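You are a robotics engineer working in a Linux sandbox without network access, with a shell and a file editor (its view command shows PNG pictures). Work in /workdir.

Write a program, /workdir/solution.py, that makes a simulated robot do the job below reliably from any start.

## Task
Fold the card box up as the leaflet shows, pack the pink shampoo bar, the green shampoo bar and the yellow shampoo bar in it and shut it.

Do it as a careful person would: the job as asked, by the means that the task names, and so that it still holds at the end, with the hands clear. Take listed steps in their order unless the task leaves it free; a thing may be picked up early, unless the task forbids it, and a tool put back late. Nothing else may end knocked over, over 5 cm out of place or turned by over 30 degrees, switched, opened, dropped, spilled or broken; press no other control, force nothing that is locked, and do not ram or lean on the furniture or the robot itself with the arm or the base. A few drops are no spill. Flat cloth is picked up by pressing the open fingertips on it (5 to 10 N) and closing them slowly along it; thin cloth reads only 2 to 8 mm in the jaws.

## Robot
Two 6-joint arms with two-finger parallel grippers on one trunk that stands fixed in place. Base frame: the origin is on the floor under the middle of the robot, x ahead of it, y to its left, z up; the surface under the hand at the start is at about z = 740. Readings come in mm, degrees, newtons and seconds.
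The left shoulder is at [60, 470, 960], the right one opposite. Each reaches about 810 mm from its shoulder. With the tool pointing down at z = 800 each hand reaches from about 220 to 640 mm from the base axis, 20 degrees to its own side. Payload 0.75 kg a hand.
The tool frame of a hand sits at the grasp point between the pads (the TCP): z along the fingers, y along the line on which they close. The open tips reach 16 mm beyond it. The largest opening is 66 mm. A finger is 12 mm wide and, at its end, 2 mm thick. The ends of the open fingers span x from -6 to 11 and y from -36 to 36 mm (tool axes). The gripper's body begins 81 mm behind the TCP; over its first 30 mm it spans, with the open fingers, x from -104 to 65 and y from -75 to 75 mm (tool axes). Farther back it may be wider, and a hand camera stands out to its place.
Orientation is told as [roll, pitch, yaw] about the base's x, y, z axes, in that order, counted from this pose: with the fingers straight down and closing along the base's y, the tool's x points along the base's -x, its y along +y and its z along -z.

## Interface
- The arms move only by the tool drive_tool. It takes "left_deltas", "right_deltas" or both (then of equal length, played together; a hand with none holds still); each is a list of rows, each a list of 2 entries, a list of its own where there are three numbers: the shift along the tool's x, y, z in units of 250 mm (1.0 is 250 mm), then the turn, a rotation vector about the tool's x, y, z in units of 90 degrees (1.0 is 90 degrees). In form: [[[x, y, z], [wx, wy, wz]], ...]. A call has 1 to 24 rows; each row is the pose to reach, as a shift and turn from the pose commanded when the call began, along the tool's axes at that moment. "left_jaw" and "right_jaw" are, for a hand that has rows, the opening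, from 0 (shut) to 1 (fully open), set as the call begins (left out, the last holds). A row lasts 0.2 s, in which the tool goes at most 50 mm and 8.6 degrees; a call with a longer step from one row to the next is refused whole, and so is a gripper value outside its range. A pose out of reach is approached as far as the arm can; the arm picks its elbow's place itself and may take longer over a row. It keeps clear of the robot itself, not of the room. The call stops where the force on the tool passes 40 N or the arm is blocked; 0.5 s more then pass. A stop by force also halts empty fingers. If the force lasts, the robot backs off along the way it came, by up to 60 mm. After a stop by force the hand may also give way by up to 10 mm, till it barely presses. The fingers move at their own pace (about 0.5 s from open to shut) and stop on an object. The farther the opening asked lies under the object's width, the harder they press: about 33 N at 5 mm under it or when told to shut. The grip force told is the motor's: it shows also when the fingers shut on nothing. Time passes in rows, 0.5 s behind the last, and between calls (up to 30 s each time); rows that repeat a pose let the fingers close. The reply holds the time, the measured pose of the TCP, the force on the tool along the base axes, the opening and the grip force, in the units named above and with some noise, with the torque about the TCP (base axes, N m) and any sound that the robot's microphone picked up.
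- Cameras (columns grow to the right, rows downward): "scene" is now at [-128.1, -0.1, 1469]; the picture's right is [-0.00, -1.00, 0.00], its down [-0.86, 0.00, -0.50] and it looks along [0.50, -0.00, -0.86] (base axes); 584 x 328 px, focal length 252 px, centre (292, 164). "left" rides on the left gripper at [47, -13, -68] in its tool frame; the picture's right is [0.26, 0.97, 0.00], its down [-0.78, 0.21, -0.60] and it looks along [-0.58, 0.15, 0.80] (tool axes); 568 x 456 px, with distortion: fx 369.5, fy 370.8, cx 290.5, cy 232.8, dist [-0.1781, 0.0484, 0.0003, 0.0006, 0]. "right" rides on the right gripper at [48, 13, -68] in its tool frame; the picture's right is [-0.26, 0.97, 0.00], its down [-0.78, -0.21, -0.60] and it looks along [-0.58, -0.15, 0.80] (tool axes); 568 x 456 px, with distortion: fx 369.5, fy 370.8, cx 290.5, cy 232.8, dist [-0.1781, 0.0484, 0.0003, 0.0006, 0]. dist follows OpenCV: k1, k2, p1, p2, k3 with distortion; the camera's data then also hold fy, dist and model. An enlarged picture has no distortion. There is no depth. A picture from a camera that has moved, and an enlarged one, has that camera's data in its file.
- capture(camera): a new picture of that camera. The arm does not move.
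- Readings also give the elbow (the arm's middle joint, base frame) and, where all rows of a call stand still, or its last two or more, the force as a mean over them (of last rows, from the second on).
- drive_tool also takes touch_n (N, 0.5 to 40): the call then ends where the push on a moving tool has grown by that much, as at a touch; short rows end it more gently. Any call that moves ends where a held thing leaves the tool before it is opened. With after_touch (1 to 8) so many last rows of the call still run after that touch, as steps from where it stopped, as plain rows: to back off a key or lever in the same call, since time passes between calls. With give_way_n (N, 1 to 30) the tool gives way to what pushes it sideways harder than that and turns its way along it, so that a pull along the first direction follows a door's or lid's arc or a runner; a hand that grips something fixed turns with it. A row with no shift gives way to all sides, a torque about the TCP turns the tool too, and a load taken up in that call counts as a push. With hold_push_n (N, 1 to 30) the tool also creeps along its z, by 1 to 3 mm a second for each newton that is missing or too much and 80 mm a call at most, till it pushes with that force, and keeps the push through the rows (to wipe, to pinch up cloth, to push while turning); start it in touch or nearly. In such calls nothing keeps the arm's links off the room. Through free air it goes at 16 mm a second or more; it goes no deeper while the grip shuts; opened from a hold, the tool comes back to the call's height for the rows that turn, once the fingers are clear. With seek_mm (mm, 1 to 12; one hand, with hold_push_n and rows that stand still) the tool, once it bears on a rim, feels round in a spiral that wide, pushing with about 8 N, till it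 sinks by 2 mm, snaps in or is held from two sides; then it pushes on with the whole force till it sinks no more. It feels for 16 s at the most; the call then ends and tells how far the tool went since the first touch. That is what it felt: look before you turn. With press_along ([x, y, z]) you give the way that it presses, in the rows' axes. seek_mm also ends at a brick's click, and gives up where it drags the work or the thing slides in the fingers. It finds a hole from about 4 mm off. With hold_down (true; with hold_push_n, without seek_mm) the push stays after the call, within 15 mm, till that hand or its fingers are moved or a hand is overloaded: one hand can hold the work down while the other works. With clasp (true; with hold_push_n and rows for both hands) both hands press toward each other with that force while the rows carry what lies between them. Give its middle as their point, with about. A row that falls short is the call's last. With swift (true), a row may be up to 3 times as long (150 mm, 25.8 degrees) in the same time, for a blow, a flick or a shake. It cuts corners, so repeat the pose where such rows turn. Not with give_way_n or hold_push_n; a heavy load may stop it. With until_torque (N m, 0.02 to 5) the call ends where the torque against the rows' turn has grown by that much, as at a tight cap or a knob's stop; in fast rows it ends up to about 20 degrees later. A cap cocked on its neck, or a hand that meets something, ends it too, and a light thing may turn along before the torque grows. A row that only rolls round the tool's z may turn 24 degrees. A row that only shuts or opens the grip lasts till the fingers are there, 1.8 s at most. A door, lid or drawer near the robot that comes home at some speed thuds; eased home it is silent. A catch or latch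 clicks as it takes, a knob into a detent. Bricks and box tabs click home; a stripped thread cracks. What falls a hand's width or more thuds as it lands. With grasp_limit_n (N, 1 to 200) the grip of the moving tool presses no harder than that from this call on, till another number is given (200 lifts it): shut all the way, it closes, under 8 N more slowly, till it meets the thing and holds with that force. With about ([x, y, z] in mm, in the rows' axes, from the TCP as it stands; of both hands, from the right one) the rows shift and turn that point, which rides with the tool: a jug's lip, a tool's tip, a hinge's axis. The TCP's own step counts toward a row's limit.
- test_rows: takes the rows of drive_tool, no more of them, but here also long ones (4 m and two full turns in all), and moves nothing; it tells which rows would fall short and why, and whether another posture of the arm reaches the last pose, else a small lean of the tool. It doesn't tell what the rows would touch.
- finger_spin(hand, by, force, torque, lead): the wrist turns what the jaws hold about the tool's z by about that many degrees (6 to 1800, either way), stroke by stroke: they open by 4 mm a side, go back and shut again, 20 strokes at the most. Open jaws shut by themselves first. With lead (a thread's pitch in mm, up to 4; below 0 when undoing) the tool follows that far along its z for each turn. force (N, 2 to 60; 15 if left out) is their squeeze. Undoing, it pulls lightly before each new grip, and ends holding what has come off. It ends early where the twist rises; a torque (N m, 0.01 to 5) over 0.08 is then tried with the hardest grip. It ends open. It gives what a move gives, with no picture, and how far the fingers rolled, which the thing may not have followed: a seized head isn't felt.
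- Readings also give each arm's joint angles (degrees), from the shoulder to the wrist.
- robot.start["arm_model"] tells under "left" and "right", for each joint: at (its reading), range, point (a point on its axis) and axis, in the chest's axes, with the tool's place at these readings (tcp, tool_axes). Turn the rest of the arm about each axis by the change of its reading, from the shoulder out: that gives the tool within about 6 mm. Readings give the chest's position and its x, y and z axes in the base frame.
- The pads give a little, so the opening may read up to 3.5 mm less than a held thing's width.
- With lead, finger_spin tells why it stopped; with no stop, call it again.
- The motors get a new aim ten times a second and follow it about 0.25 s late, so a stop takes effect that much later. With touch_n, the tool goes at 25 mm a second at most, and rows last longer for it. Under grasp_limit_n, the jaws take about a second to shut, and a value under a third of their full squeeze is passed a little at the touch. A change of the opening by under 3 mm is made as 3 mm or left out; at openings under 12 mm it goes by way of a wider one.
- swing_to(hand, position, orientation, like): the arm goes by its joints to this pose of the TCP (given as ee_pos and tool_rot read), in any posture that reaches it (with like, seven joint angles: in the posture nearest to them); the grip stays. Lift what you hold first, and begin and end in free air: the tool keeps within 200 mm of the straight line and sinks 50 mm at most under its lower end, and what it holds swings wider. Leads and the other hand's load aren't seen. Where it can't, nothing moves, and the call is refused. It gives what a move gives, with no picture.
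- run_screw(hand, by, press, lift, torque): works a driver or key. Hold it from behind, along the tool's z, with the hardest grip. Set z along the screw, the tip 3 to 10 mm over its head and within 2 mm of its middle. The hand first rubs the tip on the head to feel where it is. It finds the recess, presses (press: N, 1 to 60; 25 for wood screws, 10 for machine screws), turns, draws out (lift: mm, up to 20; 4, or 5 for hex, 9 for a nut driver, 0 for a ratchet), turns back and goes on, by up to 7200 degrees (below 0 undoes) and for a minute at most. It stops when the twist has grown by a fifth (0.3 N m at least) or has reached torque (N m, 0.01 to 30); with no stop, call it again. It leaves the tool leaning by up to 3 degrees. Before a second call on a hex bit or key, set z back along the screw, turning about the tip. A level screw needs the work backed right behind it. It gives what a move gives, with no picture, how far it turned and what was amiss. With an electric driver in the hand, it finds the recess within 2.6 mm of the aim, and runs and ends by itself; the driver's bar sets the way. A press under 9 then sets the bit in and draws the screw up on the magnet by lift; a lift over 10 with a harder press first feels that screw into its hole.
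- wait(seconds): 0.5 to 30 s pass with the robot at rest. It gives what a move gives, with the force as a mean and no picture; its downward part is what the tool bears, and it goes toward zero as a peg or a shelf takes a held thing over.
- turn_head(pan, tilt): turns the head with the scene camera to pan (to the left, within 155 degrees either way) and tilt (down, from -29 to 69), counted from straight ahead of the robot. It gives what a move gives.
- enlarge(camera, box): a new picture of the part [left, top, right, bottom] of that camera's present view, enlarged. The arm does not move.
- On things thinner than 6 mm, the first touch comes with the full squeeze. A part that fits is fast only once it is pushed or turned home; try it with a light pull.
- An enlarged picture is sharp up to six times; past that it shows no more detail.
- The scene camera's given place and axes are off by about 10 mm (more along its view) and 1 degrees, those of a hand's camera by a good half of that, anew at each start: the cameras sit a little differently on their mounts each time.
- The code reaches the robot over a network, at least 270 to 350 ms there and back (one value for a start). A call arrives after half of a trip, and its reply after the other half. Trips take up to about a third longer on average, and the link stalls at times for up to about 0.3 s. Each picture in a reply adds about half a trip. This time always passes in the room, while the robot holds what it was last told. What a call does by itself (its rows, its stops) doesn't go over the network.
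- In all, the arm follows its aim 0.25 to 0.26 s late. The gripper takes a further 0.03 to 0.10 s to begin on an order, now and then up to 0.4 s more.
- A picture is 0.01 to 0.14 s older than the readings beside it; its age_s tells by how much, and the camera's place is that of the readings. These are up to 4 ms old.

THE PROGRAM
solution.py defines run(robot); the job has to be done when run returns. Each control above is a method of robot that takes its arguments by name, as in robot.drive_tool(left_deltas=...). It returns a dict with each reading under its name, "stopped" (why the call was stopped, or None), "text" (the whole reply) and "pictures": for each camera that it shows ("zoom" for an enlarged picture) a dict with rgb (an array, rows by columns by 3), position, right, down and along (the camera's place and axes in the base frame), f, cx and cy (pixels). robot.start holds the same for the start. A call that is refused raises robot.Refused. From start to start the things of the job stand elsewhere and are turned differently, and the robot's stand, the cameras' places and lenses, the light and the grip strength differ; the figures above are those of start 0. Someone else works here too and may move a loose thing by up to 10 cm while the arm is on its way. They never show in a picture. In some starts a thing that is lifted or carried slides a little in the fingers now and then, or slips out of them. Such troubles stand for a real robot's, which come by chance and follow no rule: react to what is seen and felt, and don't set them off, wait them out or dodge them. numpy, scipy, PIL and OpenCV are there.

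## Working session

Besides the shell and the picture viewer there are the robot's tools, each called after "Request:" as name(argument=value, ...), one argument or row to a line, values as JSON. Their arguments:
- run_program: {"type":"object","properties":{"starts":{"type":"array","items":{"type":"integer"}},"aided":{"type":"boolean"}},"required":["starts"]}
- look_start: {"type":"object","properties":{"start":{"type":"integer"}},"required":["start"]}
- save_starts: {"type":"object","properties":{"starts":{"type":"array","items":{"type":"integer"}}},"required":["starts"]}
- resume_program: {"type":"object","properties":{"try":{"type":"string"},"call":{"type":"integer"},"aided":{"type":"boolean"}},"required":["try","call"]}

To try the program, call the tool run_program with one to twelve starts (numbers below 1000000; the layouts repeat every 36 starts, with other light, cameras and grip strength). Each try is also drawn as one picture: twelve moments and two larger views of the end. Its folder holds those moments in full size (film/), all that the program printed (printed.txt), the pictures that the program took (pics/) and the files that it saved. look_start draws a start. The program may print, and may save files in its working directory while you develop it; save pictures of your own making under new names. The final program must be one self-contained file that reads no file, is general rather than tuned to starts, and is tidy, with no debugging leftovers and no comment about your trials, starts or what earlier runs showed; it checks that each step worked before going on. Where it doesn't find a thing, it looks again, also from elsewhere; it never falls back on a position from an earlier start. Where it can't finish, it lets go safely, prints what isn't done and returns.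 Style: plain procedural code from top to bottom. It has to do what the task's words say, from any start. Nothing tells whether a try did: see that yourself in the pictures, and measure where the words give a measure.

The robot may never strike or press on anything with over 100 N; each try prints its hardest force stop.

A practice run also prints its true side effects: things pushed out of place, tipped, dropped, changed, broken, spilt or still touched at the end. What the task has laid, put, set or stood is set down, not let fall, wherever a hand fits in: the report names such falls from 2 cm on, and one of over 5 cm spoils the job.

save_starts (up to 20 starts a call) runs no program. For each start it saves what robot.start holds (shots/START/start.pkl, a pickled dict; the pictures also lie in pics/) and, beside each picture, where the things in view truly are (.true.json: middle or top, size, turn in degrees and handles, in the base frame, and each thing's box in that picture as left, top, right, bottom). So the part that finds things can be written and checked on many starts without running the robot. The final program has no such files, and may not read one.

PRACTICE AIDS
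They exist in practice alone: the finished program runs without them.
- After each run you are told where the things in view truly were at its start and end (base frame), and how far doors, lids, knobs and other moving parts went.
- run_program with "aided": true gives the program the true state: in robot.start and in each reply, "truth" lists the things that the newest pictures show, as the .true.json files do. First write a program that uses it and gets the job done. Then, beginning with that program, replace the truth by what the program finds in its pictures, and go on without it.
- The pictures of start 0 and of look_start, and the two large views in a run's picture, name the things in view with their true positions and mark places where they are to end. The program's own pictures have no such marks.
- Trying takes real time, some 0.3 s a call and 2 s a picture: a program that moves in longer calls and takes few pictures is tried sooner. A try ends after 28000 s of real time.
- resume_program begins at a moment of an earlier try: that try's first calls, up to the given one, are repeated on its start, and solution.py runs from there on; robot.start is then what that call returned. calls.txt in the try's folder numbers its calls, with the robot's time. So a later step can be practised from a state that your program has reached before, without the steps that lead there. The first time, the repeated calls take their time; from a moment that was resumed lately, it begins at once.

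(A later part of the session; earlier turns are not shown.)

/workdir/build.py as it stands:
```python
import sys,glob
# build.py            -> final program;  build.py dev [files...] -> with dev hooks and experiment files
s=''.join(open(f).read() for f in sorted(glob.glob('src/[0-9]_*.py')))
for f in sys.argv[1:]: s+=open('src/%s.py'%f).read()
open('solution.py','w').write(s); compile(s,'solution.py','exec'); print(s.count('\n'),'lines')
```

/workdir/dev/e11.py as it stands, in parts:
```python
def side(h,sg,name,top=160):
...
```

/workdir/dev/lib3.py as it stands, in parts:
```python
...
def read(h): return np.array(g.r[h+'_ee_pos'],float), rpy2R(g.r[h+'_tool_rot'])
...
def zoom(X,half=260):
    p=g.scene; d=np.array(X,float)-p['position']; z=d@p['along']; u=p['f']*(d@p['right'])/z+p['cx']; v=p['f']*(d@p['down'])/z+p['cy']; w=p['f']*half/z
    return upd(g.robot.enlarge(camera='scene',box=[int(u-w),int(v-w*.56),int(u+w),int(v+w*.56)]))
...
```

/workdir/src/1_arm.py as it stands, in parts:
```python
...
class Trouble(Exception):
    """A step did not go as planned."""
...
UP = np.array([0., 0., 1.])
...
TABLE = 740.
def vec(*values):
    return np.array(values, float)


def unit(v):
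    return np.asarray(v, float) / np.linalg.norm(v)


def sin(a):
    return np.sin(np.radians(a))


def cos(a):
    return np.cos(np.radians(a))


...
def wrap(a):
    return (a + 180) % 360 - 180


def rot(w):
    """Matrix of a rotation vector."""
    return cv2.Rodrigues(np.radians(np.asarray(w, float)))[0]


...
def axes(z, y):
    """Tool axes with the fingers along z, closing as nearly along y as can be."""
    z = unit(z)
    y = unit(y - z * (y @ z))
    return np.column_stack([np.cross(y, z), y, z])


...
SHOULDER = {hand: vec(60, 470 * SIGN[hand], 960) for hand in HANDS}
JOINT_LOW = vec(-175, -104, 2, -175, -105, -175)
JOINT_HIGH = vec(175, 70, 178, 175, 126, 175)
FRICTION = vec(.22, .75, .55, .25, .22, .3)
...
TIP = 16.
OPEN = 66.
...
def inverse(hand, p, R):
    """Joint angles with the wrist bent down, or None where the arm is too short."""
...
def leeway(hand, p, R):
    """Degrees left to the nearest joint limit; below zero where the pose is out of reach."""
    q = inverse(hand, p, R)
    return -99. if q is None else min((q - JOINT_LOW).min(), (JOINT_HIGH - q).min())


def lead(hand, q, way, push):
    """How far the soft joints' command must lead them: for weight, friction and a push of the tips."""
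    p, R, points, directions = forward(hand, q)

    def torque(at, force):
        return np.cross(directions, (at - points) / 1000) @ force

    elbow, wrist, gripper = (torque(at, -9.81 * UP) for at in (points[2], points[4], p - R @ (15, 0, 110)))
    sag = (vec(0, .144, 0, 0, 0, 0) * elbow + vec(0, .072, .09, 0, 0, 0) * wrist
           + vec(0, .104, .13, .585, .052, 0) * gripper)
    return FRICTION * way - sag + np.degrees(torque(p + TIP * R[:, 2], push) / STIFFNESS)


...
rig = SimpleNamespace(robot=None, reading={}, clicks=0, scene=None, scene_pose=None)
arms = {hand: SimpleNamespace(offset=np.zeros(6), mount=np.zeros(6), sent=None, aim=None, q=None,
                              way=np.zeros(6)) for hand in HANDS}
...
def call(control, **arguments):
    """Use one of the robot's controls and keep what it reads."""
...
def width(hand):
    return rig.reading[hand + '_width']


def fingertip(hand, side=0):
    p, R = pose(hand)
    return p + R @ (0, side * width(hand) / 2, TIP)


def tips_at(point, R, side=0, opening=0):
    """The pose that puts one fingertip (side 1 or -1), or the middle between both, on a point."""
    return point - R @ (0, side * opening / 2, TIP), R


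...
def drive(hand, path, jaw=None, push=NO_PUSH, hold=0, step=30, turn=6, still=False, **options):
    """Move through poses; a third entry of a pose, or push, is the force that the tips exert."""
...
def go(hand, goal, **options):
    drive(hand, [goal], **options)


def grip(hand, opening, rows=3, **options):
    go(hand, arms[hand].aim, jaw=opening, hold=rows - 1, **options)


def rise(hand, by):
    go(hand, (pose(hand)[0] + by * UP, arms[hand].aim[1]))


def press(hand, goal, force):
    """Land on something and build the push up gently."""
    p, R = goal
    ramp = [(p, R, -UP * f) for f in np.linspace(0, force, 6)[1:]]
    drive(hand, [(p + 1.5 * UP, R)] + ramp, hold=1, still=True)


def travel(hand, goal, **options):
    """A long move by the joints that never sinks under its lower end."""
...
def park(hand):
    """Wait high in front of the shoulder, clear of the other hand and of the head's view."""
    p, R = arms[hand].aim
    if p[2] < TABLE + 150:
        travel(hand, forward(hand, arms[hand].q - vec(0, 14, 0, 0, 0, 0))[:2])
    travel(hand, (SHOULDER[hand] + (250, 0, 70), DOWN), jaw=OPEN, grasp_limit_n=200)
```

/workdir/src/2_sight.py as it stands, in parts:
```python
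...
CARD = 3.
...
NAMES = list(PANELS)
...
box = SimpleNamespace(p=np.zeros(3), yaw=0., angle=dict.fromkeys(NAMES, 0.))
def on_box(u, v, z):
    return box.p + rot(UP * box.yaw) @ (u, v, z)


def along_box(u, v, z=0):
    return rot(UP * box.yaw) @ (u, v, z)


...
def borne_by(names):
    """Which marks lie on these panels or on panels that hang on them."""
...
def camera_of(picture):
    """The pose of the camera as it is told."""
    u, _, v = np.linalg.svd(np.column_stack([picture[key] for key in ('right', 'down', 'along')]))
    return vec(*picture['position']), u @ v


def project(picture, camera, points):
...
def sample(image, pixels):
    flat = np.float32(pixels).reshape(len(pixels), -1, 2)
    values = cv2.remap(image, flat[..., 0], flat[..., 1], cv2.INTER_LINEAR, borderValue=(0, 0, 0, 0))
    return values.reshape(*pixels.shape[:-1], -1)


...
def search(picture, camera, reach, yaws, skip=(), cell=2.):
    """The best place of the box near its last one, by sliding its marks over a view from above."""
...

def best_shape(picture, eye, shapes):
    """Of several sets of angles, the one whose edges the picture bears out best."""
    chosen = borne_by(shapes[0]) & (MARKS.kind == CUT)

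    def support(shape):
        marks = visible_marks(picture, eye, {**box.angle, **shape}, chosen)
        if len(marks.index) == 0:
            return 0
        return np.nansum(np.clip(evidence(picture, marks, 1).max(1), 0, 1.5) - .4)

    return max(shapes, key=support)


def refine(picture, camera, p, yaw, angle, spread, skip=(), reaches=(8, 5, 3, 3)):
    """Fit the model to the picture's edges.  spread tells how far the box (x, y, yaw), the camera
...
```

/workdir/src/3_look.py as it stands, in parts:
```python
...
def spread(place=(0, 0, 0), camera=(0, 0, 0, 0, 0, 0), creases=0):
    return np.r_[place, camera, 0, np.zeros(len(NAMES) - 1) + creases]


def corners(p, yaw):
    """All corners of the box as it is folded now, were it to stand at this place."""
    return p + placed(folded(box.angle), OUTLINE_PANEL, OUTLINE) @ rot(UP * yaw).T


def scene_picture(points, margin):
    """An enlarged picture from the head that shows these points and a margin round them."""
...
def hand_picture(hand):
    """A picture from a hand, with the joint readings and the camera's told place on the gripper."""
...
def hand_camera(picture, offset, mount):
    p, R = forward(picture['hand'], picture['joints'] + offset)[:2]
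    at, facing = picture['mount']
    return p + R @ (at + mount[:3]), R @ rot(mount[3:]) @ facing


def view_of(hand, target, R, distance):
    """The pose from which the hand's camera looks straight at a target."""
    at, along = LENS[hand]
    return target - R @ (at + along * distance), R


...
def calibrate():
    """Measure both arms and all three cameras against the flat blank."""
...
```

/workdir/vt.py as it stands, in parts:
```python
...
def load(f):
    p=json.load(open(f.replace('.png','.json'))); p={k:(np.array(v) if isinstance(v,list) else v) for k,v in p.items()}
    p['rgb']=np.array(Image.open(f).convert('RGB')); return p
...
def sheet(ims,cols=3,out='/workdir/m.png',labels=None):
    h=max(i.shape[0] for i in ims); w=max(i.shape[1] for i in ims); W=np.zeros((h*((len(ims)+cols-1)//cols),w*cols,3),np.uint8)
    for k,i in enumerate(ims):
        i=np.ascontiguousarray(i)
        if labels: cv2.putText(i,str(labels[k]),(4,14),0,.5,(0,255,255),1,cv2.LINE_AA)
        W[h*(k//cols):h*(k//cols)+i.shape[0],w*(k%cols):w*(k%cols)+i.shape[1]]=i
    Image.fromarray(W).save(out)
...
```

```bash
cd /workdir
cat >> src/3_look.py <<'E'


def shapes(**ranges):
    """All combinations of some creases' angles."""
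    return [dict(zip(ranges, angles)) for angles in itertools.product(*ranges.values())]


def sweep(name, low, high):
    return [{name: angle} for angle in np.arange(low, high + 1., 2)]


def observe(picture, camera, camera_spread, reach, unsure):
    """Update the box from a picture, if it shows it well.  unsure lists, for each group of creases
    that may have turned far, the shapes to choose from."""
    doubted = [name for options in unsure for name in options[0]]
    p, yaw = search(picture, camera, reach, box.yaw + np.linspace(-1, 1, 2 * (reach // 10) + 5) * (4 + reach / 5),
                    doubted)
    fit = refine(picture, camera, p, yaw, box.angle, spread((8, 8, 3), camera_spread, 1.5), doubted)
    if not fit:
        return False
    angle = fit.angle
    for options in unsure:
        angle = {**angle, **best_shape(picture, fit.eye, angle, options)}
    fit = refine(picture, camera, fit.p, fit.yaw, angle, spread((8, 8, 3), camera_spread, 3), reaches=(4, 3, 3))
    if not fit or fit.quality < .5 or fit.doubt[:2].max() > 2:
        return False
    for options in unsure:
        own = borne_by(options[0])
        if own[fit.matched].sum() < max(4, .4 * own[fit.shown].sum()):
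            return False
    box.p, box.yaw = fit.p, fit.yaw
    box.angle.update({name: fit.angle[name] for name, doubt in zip(NAMES, fit.doubt[9:])
                      if doubt < 1.5 or name in doubted})
    return True


def look_from_head(*unsure):
    """Find the box with the head's camera, farther afield if it is not where it was."""
    for reach in (20, 130):
        picture = scene_picture(corners(box.p, box.yaw), reach)
        if observe(picture, rig.scene_pose, (.5, .5, .5, .02, .02, .02), reach, unsure):
            return
    raise Trouble('the box is not seen as it should be')


def look_from_hand(hand, target, R, *unsure):
    """Look closely at a place on the box, holding the tool much as for the work there."""
    for attempt in range(2):
        p = view_of(hand, on_box(*target), R, 190)[0]
        p[2] = max(p[2], TABLE + 105)
        inward = unit((SHOULDER[hand] - p) * (1, 1, 0))
        views = [(p + inward * back + (out, 0, 0), R) for back in (0, 30, 60) for out in (0, 40)]
        travel(hand, next((view for view in views if comfortable(hand, *view)), views[0]), jaw=OPEN, hold=1)
        picture = hand_picture(hand)
        camera = hand_camera(picture, arms[hand].offset, arms[hand].mount)
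        if observe(picture, camera, (.01, .01, 1.5, .3, .3, .01), 20, unsure):
            return
        park(hand)
        look_from_head(*unsure)
E
python3 - <<'E'
s=open('/workdir/src/2_sight.py').read()
s=s.replace("def best_shape(picture, eye, shapes):","def best_shape(picture, eye, angle, options):").replace("borne_by(shapes[0])","borne_by(options[0])").replace("{**box.angle, **shape}","{**angle, **shape}").replace("max(shapes, key=support)","max(options, key=support)")
open('/workdir/src/2_sight.py','w').write(s)
s=open('/workdir/src/1_arm.py').read()
s=s.replace('''def lead(hand''','''def comfortable(hand, p, R):
    """Whether a pose is well within reach, with the gripper clear of the robot's own plate."""
    q = inverse(hand, p, R)
    body = p + np.array([(0, 75, -96), (0, -75, -96), (65, 0, -81), (-65, 0, -81)]) @ R.T
    return (q is not None and np.all((q > JOINT_LOW + 3)[:5] & (q < JOINT_HIGH - 3)[:5])
            and np.all((body[:, 0] > 188) | (body[:, 2] > 880)))


def lead(hand''')
open('/workdir/src/1_arm.py','w').write(s)
E
cat > src/4_fold.py <<'E'


# ---------------------------------------------------------------- working at a crease

def crease_at(hand, u, v, outward, facing=None):
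    """A hand's way of working at a crease.  Its fingers close across the crease; the outer one is on
    the side of the panel that folds.  facing, if given, is the way that the tool's x should point."""
    crease = SimpleNamespace(hand=hand, origin=on_box(u, v, 0), out=along_box(*outward), side=1)
    x = tilted(crease, 0)[:, 0]
    wanted = along_box(*facing) if facing else SHOULDER[hand] - crease.origin
    if x @ wanted < 0:
        crease.side = -1
    return crease


def tilted(crease, tilt):
    """The tool's axes, tilted so that the fingers point outward."""
    return axes(crease.out * sin(tilt) - UP * cos(tilt), crease.side * crease.out)


def inner_tip(crease, x, z, tilt, opening):
    """The pose with the inner fingertip at x outward from the crease and z over the table."""
    return tips_at(crease.origin + crease.out * x + UP * z, tilted(crease, tilt), -crease.side, opening)


def outer_tip(crease, x, z, tilt, opening):
    return tips_at(crease.origin + crease.out * x + UP * z, tilted(crease, tilt), crease.side, opening)


def tip_place(crease, which):
    """Where the inner (-1) or outer (1) fingertip is: outward from the crease, and over the table."""
    d = fingertip(crease.hand, which * crease.side) - crease.origin
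    return vec(d @ crease.out, d[2])


def force(crease, outward, up):
    return crease.out * outward + UP * up


def turned(angle, x, z=0):
    """A point (x outward, z up) of a panel after the panel has turned about its crease."""
    return vec(x * cos(angle) - z * sin(angle), x * sin(angle) + z * cos(angle))


HINGE = vec(0, CARD / 2)


# ---------------------------------------------------------------- moving the box over the table

job = SimpleNamespace(near=0., far=0., obstacles=np.zeros((0, 3)), slots={})
WHOLE = (-145, 145, -172, 290, 0)


def intrusion(p, yaw, room):
    """How deep the board, the bars or the far end of the free table reach into the room that a step
    needs: rectangles (u, u, v, v, height under which things do no harm)."""
    depth = max(0, corners(p, yaw)[:, 0].max() - job.far)
    u, v, z = ((job.obstacles - p) @ rot(UP * yaw)).T
    for u0, u1, v0, v1, height in room:
        depth += np.min([u - u0, u1 - u, v - v0, v1 - v], axis=0)[z > height].max(initial=0)
    return depth


def carried(goal, p, yaw):
    """A pose at the box, were the box moved to another place."""
    R = rot(UP * (yaw - box.yaw))
    return p + R @ (goal[0] - box.p), R @ goal[1]


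def choose_place(wish, poses, room, yaws):
    """The place nearest to a wish where the hands reach these poses and there is room, and its cost."""
    def cost(place):
        p, yaw = place
        stays = 25 * (p is box.p)
        return np.linalg.norm(p[:2] - wish) + 3 * abs(wrap(yaw - 180)) + 20 * intrusion(p, yaw, room) - stays

    def works(place):
        moved = [(hand, *carried(goal, *place)) for hand, goal in poses]
        return all(comfortable(hand, p, R) and (p + TIP * R[:, 2])[0] > job.near for hand, p, R in moved)

    places = [(vec(x, y, TABLE), yaw) for x in range(250, 490, 10) for y in range(-330, 0, 10) for yaw in yaws]
    costs = sorted((cost(place), k) for k, place in enumerate(places + [(box.p, box.yaw)]))
    for value, k in costs:
        place = places[k] if k < len(places) else (box.p, box.yaw)
        if works(place):
            return value, place
    return np.inf, None


def lean_on(hand, point, toward, lean, push, facing=None):
    """Hold the card down with the shut fingers, which point down and along the box direction toward."""
    crease = crease_at(hand, *point, toward, facing)
    travel(hand, inner_tip(crease, 0, 75, lean, 0), jaw=0, grasp_limit_n=200)
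    go(hand, inner_tip(crease, 0, 11, lean, 0))
    press(hand, inner_tip(crease, 0, CARD, lean, 0), push)


def drag(p):
    """Slide the flat blank under a light press."""
    outward = (box.p - SHOULDER['right']) @ rot(UP * box.yaw)
    lean_on('right', (0, 20), unit(outward * (1, 1, 0))[:2], 20, 7)
    at, R = arms['right'].aim
    go('right', (at + 1.05 * (p - box.p), R), push=5 * unit(p - box.p) - 7 * UP, step=15, hold=1)
    rise('right', 90)
    box.p = p


def carry(p, yaw):
    """Take a raised side by its faces and slide the box to a place.  A half turn goes in two parts,
    with the lid passing on the robot's side."""
    turn = wrap(yaw - box.yaw - 80) + 80
    if turn > 110:
        carry((box.p + p) / 2, box.yaw + turn / 2)
        return carry(p, yaw)
    places = []
    for share in np.linspace(0, 1, 11)[1:]:
        at, facing = box.p + (p - box.p) * share, box.yaw + turn * share
        places.append((at - vec(max(0, corners(at, facing)[:, 0].max() - job.far), 0, 0), facing))
    ways = []
    for s, facing, v in itertools.product((1, -1), (1, -1), (30, -20)):
        angle = box.angle['side', s]
        crease = crease_at('right', 96.5 * s, v, (s, 0), (0, facing))
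        hover, hold = (inner_tip(crease, *HINGE + turned(angle, r), angle - 90, 0) for r in (85, 24))
        path = [carried((hold[0] + 2 * UP, hold[1]), *place) for place in places]
        if angle > 60 and all(comfortable('right', *goal) for goal in [hold] + path):
            rolls = [inverse('right', *goal)[5] for goal in [hold] + path]
            if np.abs(rolls).max() < 170 and np.abs(np.diff(rolls)).max() < 90:
                ways.append((np.abs(rolls).mean() - v, hover, hold, path))
    if not ways:
        raise Trouble('there is no way to move the box')
    _, hover, hold, path = min(ways, key=lambda way: way[0])
    travel('right', hover, jaw=36, grasp_limit_n=200)
    go('right', hold)
    grip('right', 0, 4)
    if not 1 < width('right') < 6:
        raise Trouble('the side was missed')
    drive('right', path + [carried(hold, *places[-1])], step=20, turn=5, hold=1)
    box.p, box.yaw = places[-1]
    grip('right', 30, 2)
    rise('right', 70)


def bring(wish, poses, room):
    """Put the box where the next step can be done, unless it is there already."""
    _, place = choose_place(wish, poses, room, range(160, 211, 10))
    if not place:
        raise Trouble('there is no place for the next step')
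    if place[0] is not box.p:
        park('right')
        look_from_head()
        carry(*place)


# ---------------------------------------------------------------- folding a panel up with one hand
#
# The inner fingertip holds the card down beside the crease.  The outer pad is shut against the
# panel's edge, and the hand tilts about the inner tip, which lifts the edge by friction.  The card
# springs part of the way back, so it takes a few strokes; the last one shuts the fingers on the
# upright panel and bends it far enough over to stay square.

def depth_on_pad(length, inset, angle, tilt):
    return length * sin(angle - tilt) - inset * sin(tilt) - CARD / 2 * cos(tilt)


def span(length, inset, angle, tilt):
    """The opening between an inner tip inset from the crease and the edge of a panel at this angle."""
    return (turned(angle - tilt, length, -CARD / 2)[0] + inset * cos(tilt) - CARD / 2 * sin(tilt)
            - .105 * max(0, depth_on_pad(length, inset, angle, tilt)))


def feel_level(crease, inset):
    """Stand the inner tip on the card and the outer one on the table.  Returns height and tilt."""
    hand, push = crease.hand, force(crease, 0, -19)
    go(hand, inner_tip(crease, -inset, 9, 2, OPEN))
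    press(hand, inner_tip(crease, -inset, CARD, 2, OPEN), 19)
    card = tip_place(crease, -1)[1]
    go(hand, outer_tip(crease, OPEN - inset, card - 2.5, -4.5, OPEN), push=push, hold=1, turn=2.5)
    table = tip_place(crease, 1)[1]
    tilt = level = np.degrees((table - card) / OPEN) + .35
    for _ in range(3):
        go(hand, inner_tip(crease, -inset, card, tilt, OPEN), push=push, hold=1, turn=1.5)
        inner, outer = tip_place(crease, -1)[1], tip_place(crease, 1)[1]
        if -.1 < outer - table < .9 and inner - card < .3:
            break
        tilt += level - np.degrees((outer - inner) / OPEN)
    return card, tilt


def stroke(crease, length, angle, top, curl):
    """One stroke on a panel that stands at this angle."""
    hand = crease.hand
    if angle < 6:
        inset = 56 - length
        travel(hand, inner_tip(crease, -inset, 70, 2, OPEN), jaw=OPEN, grasp_limit_n=200)
        z, level = feel_level(crease, inset)
        angle, top = 0, min(top, 29)
    else:
        inset, level = min(31, 62 - turned(angle, length, -CARD / 2)[0]), 1
        opening = min(OPEN, span(length, inset, angle, level) + 8)
        travel(hand, inner_tip(crease, -inset, 70, level, opening), jaw=opening, grasp_limit_n=200)
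        go(hand, inner_tip(crease, -inset, 9, level, opening))
        press(hand, inner_tip(crease, -inset, CARD, level, opening), 19)
        z = tip_place(crease, -1)[1]
    go(hand, inner_tip(crease, -inset, z, level, span(length, inset, angle, level)), jaw=0, grasp_limit_n=9,
       push=force(crease, -1.5, -19), hold=6, still=True)
    inset = width(hand) - span(length, 0, angle, level)
    crease.origin = crease.origin + crease.out * (tip_place(crease, -1)[0] + inset)
    depth = max(1, depth_on_pad(length, inset, angle, level))

    def lifted(tilt):
        return np.degrees(np.arcsin(min(1, (depth + inset * sin(tilt) + CARD / 2 * cos(tilt)) / length)))

    def opening_at(tilt):
        return span(length, inset, tilt + min(62, lifted(tilt)), tilt) - tilt / 20

    drive(hand, [inner_tip(crease, -inset, z, tilt, opening_at(tilt)) for tilt in np.linspace(level, top, 15)[1:]],
          jaw=opening_at(top) - 7, push=force(crease, -3, -19), hold=1)
    opening = width(hand)
    if curl and angle > 35 and (lifted(top) > 55 or opening < opening_at(top) - 6):
        while opening > curl + 1 and width(hand) < opening + 4:
            opening = max(curl, opening - 6)
            go(hand, inner_tip(crease, -inset, z, top, opening + 1), jaw=opening - 2, grasp_limit_n=22,
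               push=force(crease, -5, -17), hold=1, still=True)
    call('wait', seconds=3)
    first = min(OPEN, width(hand) + 4)
    for opening in np.linspace(first, OPEN, int((OPEN - first + 11.5) / 12) + 1):
        go(hand, inner_tip(crease, -inset, z, top, opening), jaw=opening, push=force(crease, 0, -9), still=True)
    drive(hand, [inner_tip(crease, -inset, 30, top, OPEN), inner_tip(crease, 8 - inset, 70, 0, OPEN)])


def stroke_poses(u, v, outward, length):
    """The poses of a stroke that ask most of the right arm."""
    crease = crease_at('right', u, v, outward)
    return [('right', goal) for goal in (inner_tip(crease, length - 56, CARD, -4, OPEN),
                                         outer_tip(crease, length + 10, 0, 0, 0),
                                         inner_tip(crease, -31, CARD, 42, 30))]


def fold_up(names, u, v, outward, length, target, top, curl):
    """Stroke a panel until the creases with these names stand at the target angle together."""
    last = sum(box.angle[name] for name in names)
    for strokes in range(9):
        unsure = [sweep(names[0], max(-2, last - 16), min(112, last + 70))] if strokes else []
        look_from_hand('right', (u + 15 * outward[0], v + 15 * outward[1], 10),
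                       tilted(crease_at('right', u, v, outward), 0), *unsure)
        last = sum(box.angle[name] for name in names)
        if last >= target:
            return
        stroke(crease_at('right', u, v, outward), length, last, top, curl)
    raise Trouble(f'the panel stays at {last:.0f} degrees')


def raise_side(s):
    fold_up([('side', s)], 96.5 * s, 0, (s, 0), 45, 85.5, 42, 5)


def raise_sides():
    """Raise one side where the blank lies; with that as a handle, turn the blank square for the other."""
    if max(box.angle['side', s] for s in (1, -1)) < 60:
        plans = []
        for s in (1, -1):
            cost, place = choose_place((340, -200), stroke_poses(96.5 * s, 0, (s, 0), 45), [WHOLE], [box.yaw])
            plans.append((cost + 50 * (along_box(s, 0)[0] < 0) - 3 * box.angle['side', s], s, place))
        _, s, place = min(plans, key=lambda plan: plan[0])
        if not place:
            raise Trouble('there is no place to begin')
        if place[0] is not box.p:
            drag(place[0])
            park('right')
            look_from_head()
        raise_side(s)
    for s in sorted((1, -1), key=lambda s: -box.angle['side', s]):
        if box.angle['side', s] < 85.5:
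            bring((375, -215), stroke_poses(96.5 * s, 0, (s, 0), 45), [WHOLE])
            raise_side(s)


# ---------------------------------------------------------------- the four ears

EARS = [('back ear', -1), ('front ear', -1), ('back ear', 1), ('front ear', 1)]
EAR_GOAL = {'back ear': 90, 'front ear': 88.5}


def ear_pose(ear, angle, height, flip):
    """The pose that pinches an ear by its faces, from above, when it stands at this angle."""
    s, end = ear[1], 1 if ear[0] == 'back ear' else -1
    up = along_box(s * cos(89), 0, sin(89))
    out = along_box(0, end) * cos(angle) + along_box(-s * sin(89), 0, cos(89)) * sin(angle)
    return tips_at(on_box(96.5 * s, 68.2 * end, CARD / 2) + up * height + out * 38, axes(-up, np.cross(-up, flip * out)))


def turn_ear(ear, farthest):
    """Pinch an ear, turn it well past square, and let it go where it is to stand."""
    def room(flip):
        poses = [ear_pose(ear, angle, 37, flip) for angle in np.linspace(-10, 168, 16)]
        least = min(leeway('right', *goal) for goal in poses)
        smooth = least > 0 and np.abs(np.diff([inverse('right', *goal) for goal in poses], axis=0)).max() < 40
        return min(12, least) + flip / 10 if smooth else -99

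    flip, start, goal = max((1, -1), key=room), box.angle[ear], EAR_GOAL[ear[0]]
    travel('right', ear_pose(ear, start, 78, flip), jaw=30, grasp_limit_n=200)
    go('right', ear_pose(ear, start, 37, flip))
    grip('right', 0, 4)
    if width('right') > 1:
        for a, b, rest in ((start, farthest, 15), (farthest, goal, 0)):
            arc = np.linspace(a, b, int(abs(b - a) / 7) + 2)[1:]
            drive('right', [ear_pose(ear, angle, 37, flip) for angle in arc], turn=8, hold=rest)
        box.angle[ear] = goal
    grip('right', 20, 2)
    rise('right', 50)


def fold_ears():
    """The left hand holds the blank down while the right one turns the ears in."""
    holder = inner_tip(crease_at('left', -10, -155, (0, 1)), 0, CARD, 32, 0)
    poses = [('right', ear_pose(ear, angle, 37, 1)) for ear in EARS for angle in (0, 80, 160)]
    near, job.near = job.near, job.near - 70
    try:
        bring((372, -215), poses + [('left', holder)], [WHOLE, (-45, 25, -205, -150, 12)])
    finally:
        job.near = near
    park('right')
    look_from_head(*[sweep(ear, -16, 100) for ear in EARS])
    lean_on('left', (-10, -155), (0, 1), 32, 14, (1, 0))
    farthest = {ear: 161 if ear[0] == 'back ear' else 156 for ear in EARS}
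    for _ in range(4):
        amiss = [ear for ear in EARS if abs(box.angle[ear] - EAR_GOAL[ear[0]]) > 3.5]
        if not amiss:
            rise('left', 80)
            return park('left')
        for ear in amiss:
            short = EAR_GOAL[ear[0]] - box.angle[ear]
            if 0 < short < 20:
                farthest[ear] = min(170, farthest[ear] + 1.7 * short)
            turn_ear(ear, farthest[ear] if short > 0 else 70 + 2 * short)
        park('right')
        look_from_head(*[sweep(ear, -16, 104) for ear in amiss])
    raise Trouble('the ears do not stand square')
E
```

```text
(no output)
```

```bash
cd /workdir && cat > t10.py <<'E'
from vt import *
ims=[];lab=[]
for s in range(36):
    for c in ('left',):
        T=json.load(open(f'shots/{s}/pics/000_{c}.true.json'))['things']; B=[t for t in T if t['name']=='shampoo bar']
        if len(B)>=2:
            b=np.array([t['box'] for t in B]); m=((b[:,:2].min(0)+b[:,2:].max(0))/2).astype(int); im=np.pad(load(f'shots/{s}/pics/000_{c}.png')['rgb'],((110,110),(110,110),(0,0)))
            ims.append(im[m[1]:m[1]+220,m[0]:m[0]+220]); lab.append(s)
print(lab); sheet(ims[:12],6,labels=lab)
E
python3 t10.py
```

```text
Traceback (most recent call last):
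  File "/workdir/t10.py", line 7, in <module>
    b=np.array([t['box'] for t in B]); m=((b[:,:2].min(0)+b[:,2:].max(0))/2).astype(int); im=np.pad(load(f'shots/{s}/pics/000_{c}.png')['rgb'],((110,110),(110,110),(0,0)))
                ~^^^^^^^
KeyError: 'box'
```

```bash
cd /workdir && cat > t10.py <<'E'
from vt import *
ims=[];lab=[]
for s in range(36):
    for c in ('left',):
        T=json.load(open(f'shots/{s}/pics/000_{c}.true.json'))['things']; B=[t for t in T if t['name']=='shampoo bar']
        if len(B)>=2:
            p=load(f'shots/{s}/pics/000_{c}.png'); m=project(p,camera_of(p),np.mean([t['centre'] for t in B],0)).astype(int).clip(0,[567,455]); im=np.pad(p['rgb'],((110,110),(110,110),(0,0)))
            ims.append(im[m[1]:m[1]+220,m[0]:m[0]+220]); lab.append(s)
print(lab)
for f in sorted(glob.glob('runs/081_start*/pics/*zoom.png'))[:1]: print(f)
sheet(ims[:18],6,labels=lab)
E
python3 t10.py
```

```text
[0, 1, 2, 3, 4, 5, 6, 7, 8, 9, 10, 11, 12, 13, 14, 15, 16, 17, 18, 19, 20, 21, 22, 23, 24, 25, 26, 27, 28, 29, 30, 31, 32, 33, 34, 35]
runs/081_start19/pics/008_zoom.png
```

View /workdir/m.png

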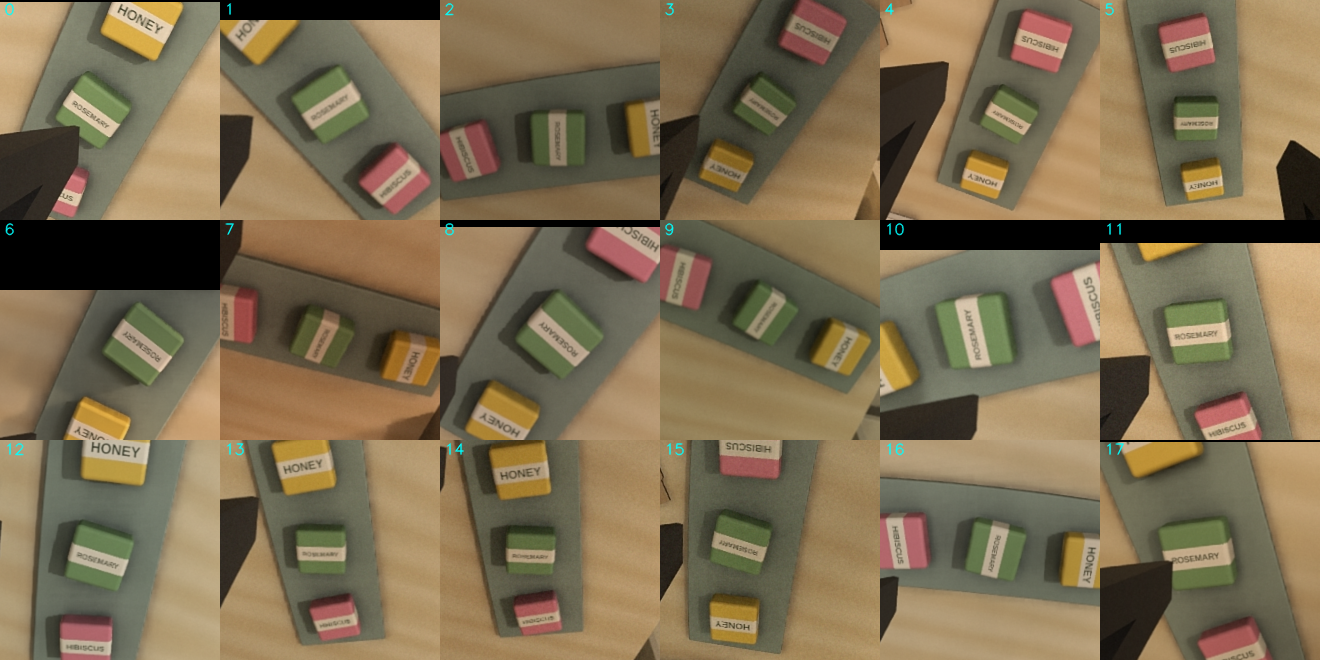

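```bash
cd /workdir && cat > t10.py <<'E'
from vt import *
out=[]
for c in ('left','scene'):
    Hs=np.zeros((400,400))
    for s in range(36):
        T=json.load(open(f'shots/{s}/pics/000_{c}.true.json'))['things']; B=[t for t in T if t['name']=='shampoo bar']
        if len(B)<2: continue
        p=load(f'shots/{s}/pics/000_{c}.png'); m=np.mean([t['centre'] for t in B],0)
        y,x=np.mgrid[-170:170:2,-170:170:2]; X=m+np.dstack([x,y,0*x]); q=project(p,camera_of(p),X)
        im=sample(np.log(cv2.GaussianBlur(np.float32(p['rgb']),(0,0),1 if c=='left' else .5)+4),q); ok=im.mean(2)>np.percentile(im.mean(2),80)-1.1
        ab=np.dstack([im[...,0]-im[...,1],im[...,1]-im[...,2]])[ok]; ab-=np.median(ab,0)
        Hs+=np.histogram2d(ab[:,1],ab[:,0],400,[[-1,1],[-1,1]])[0]
    im=cv2.applyColorMap(np.uint8(np.log1p(Hs)/np.log1p(Hs.max())*255),cv2.COLORMAP_INFERNO)[::-1,:,::-1].copy()
    for k in range(0,400,40): im[k,::4]=im[::4,k]=150
    out.append(im)
sheet(out,2)
E
python3 t10.py
```

```text
(no output)
```

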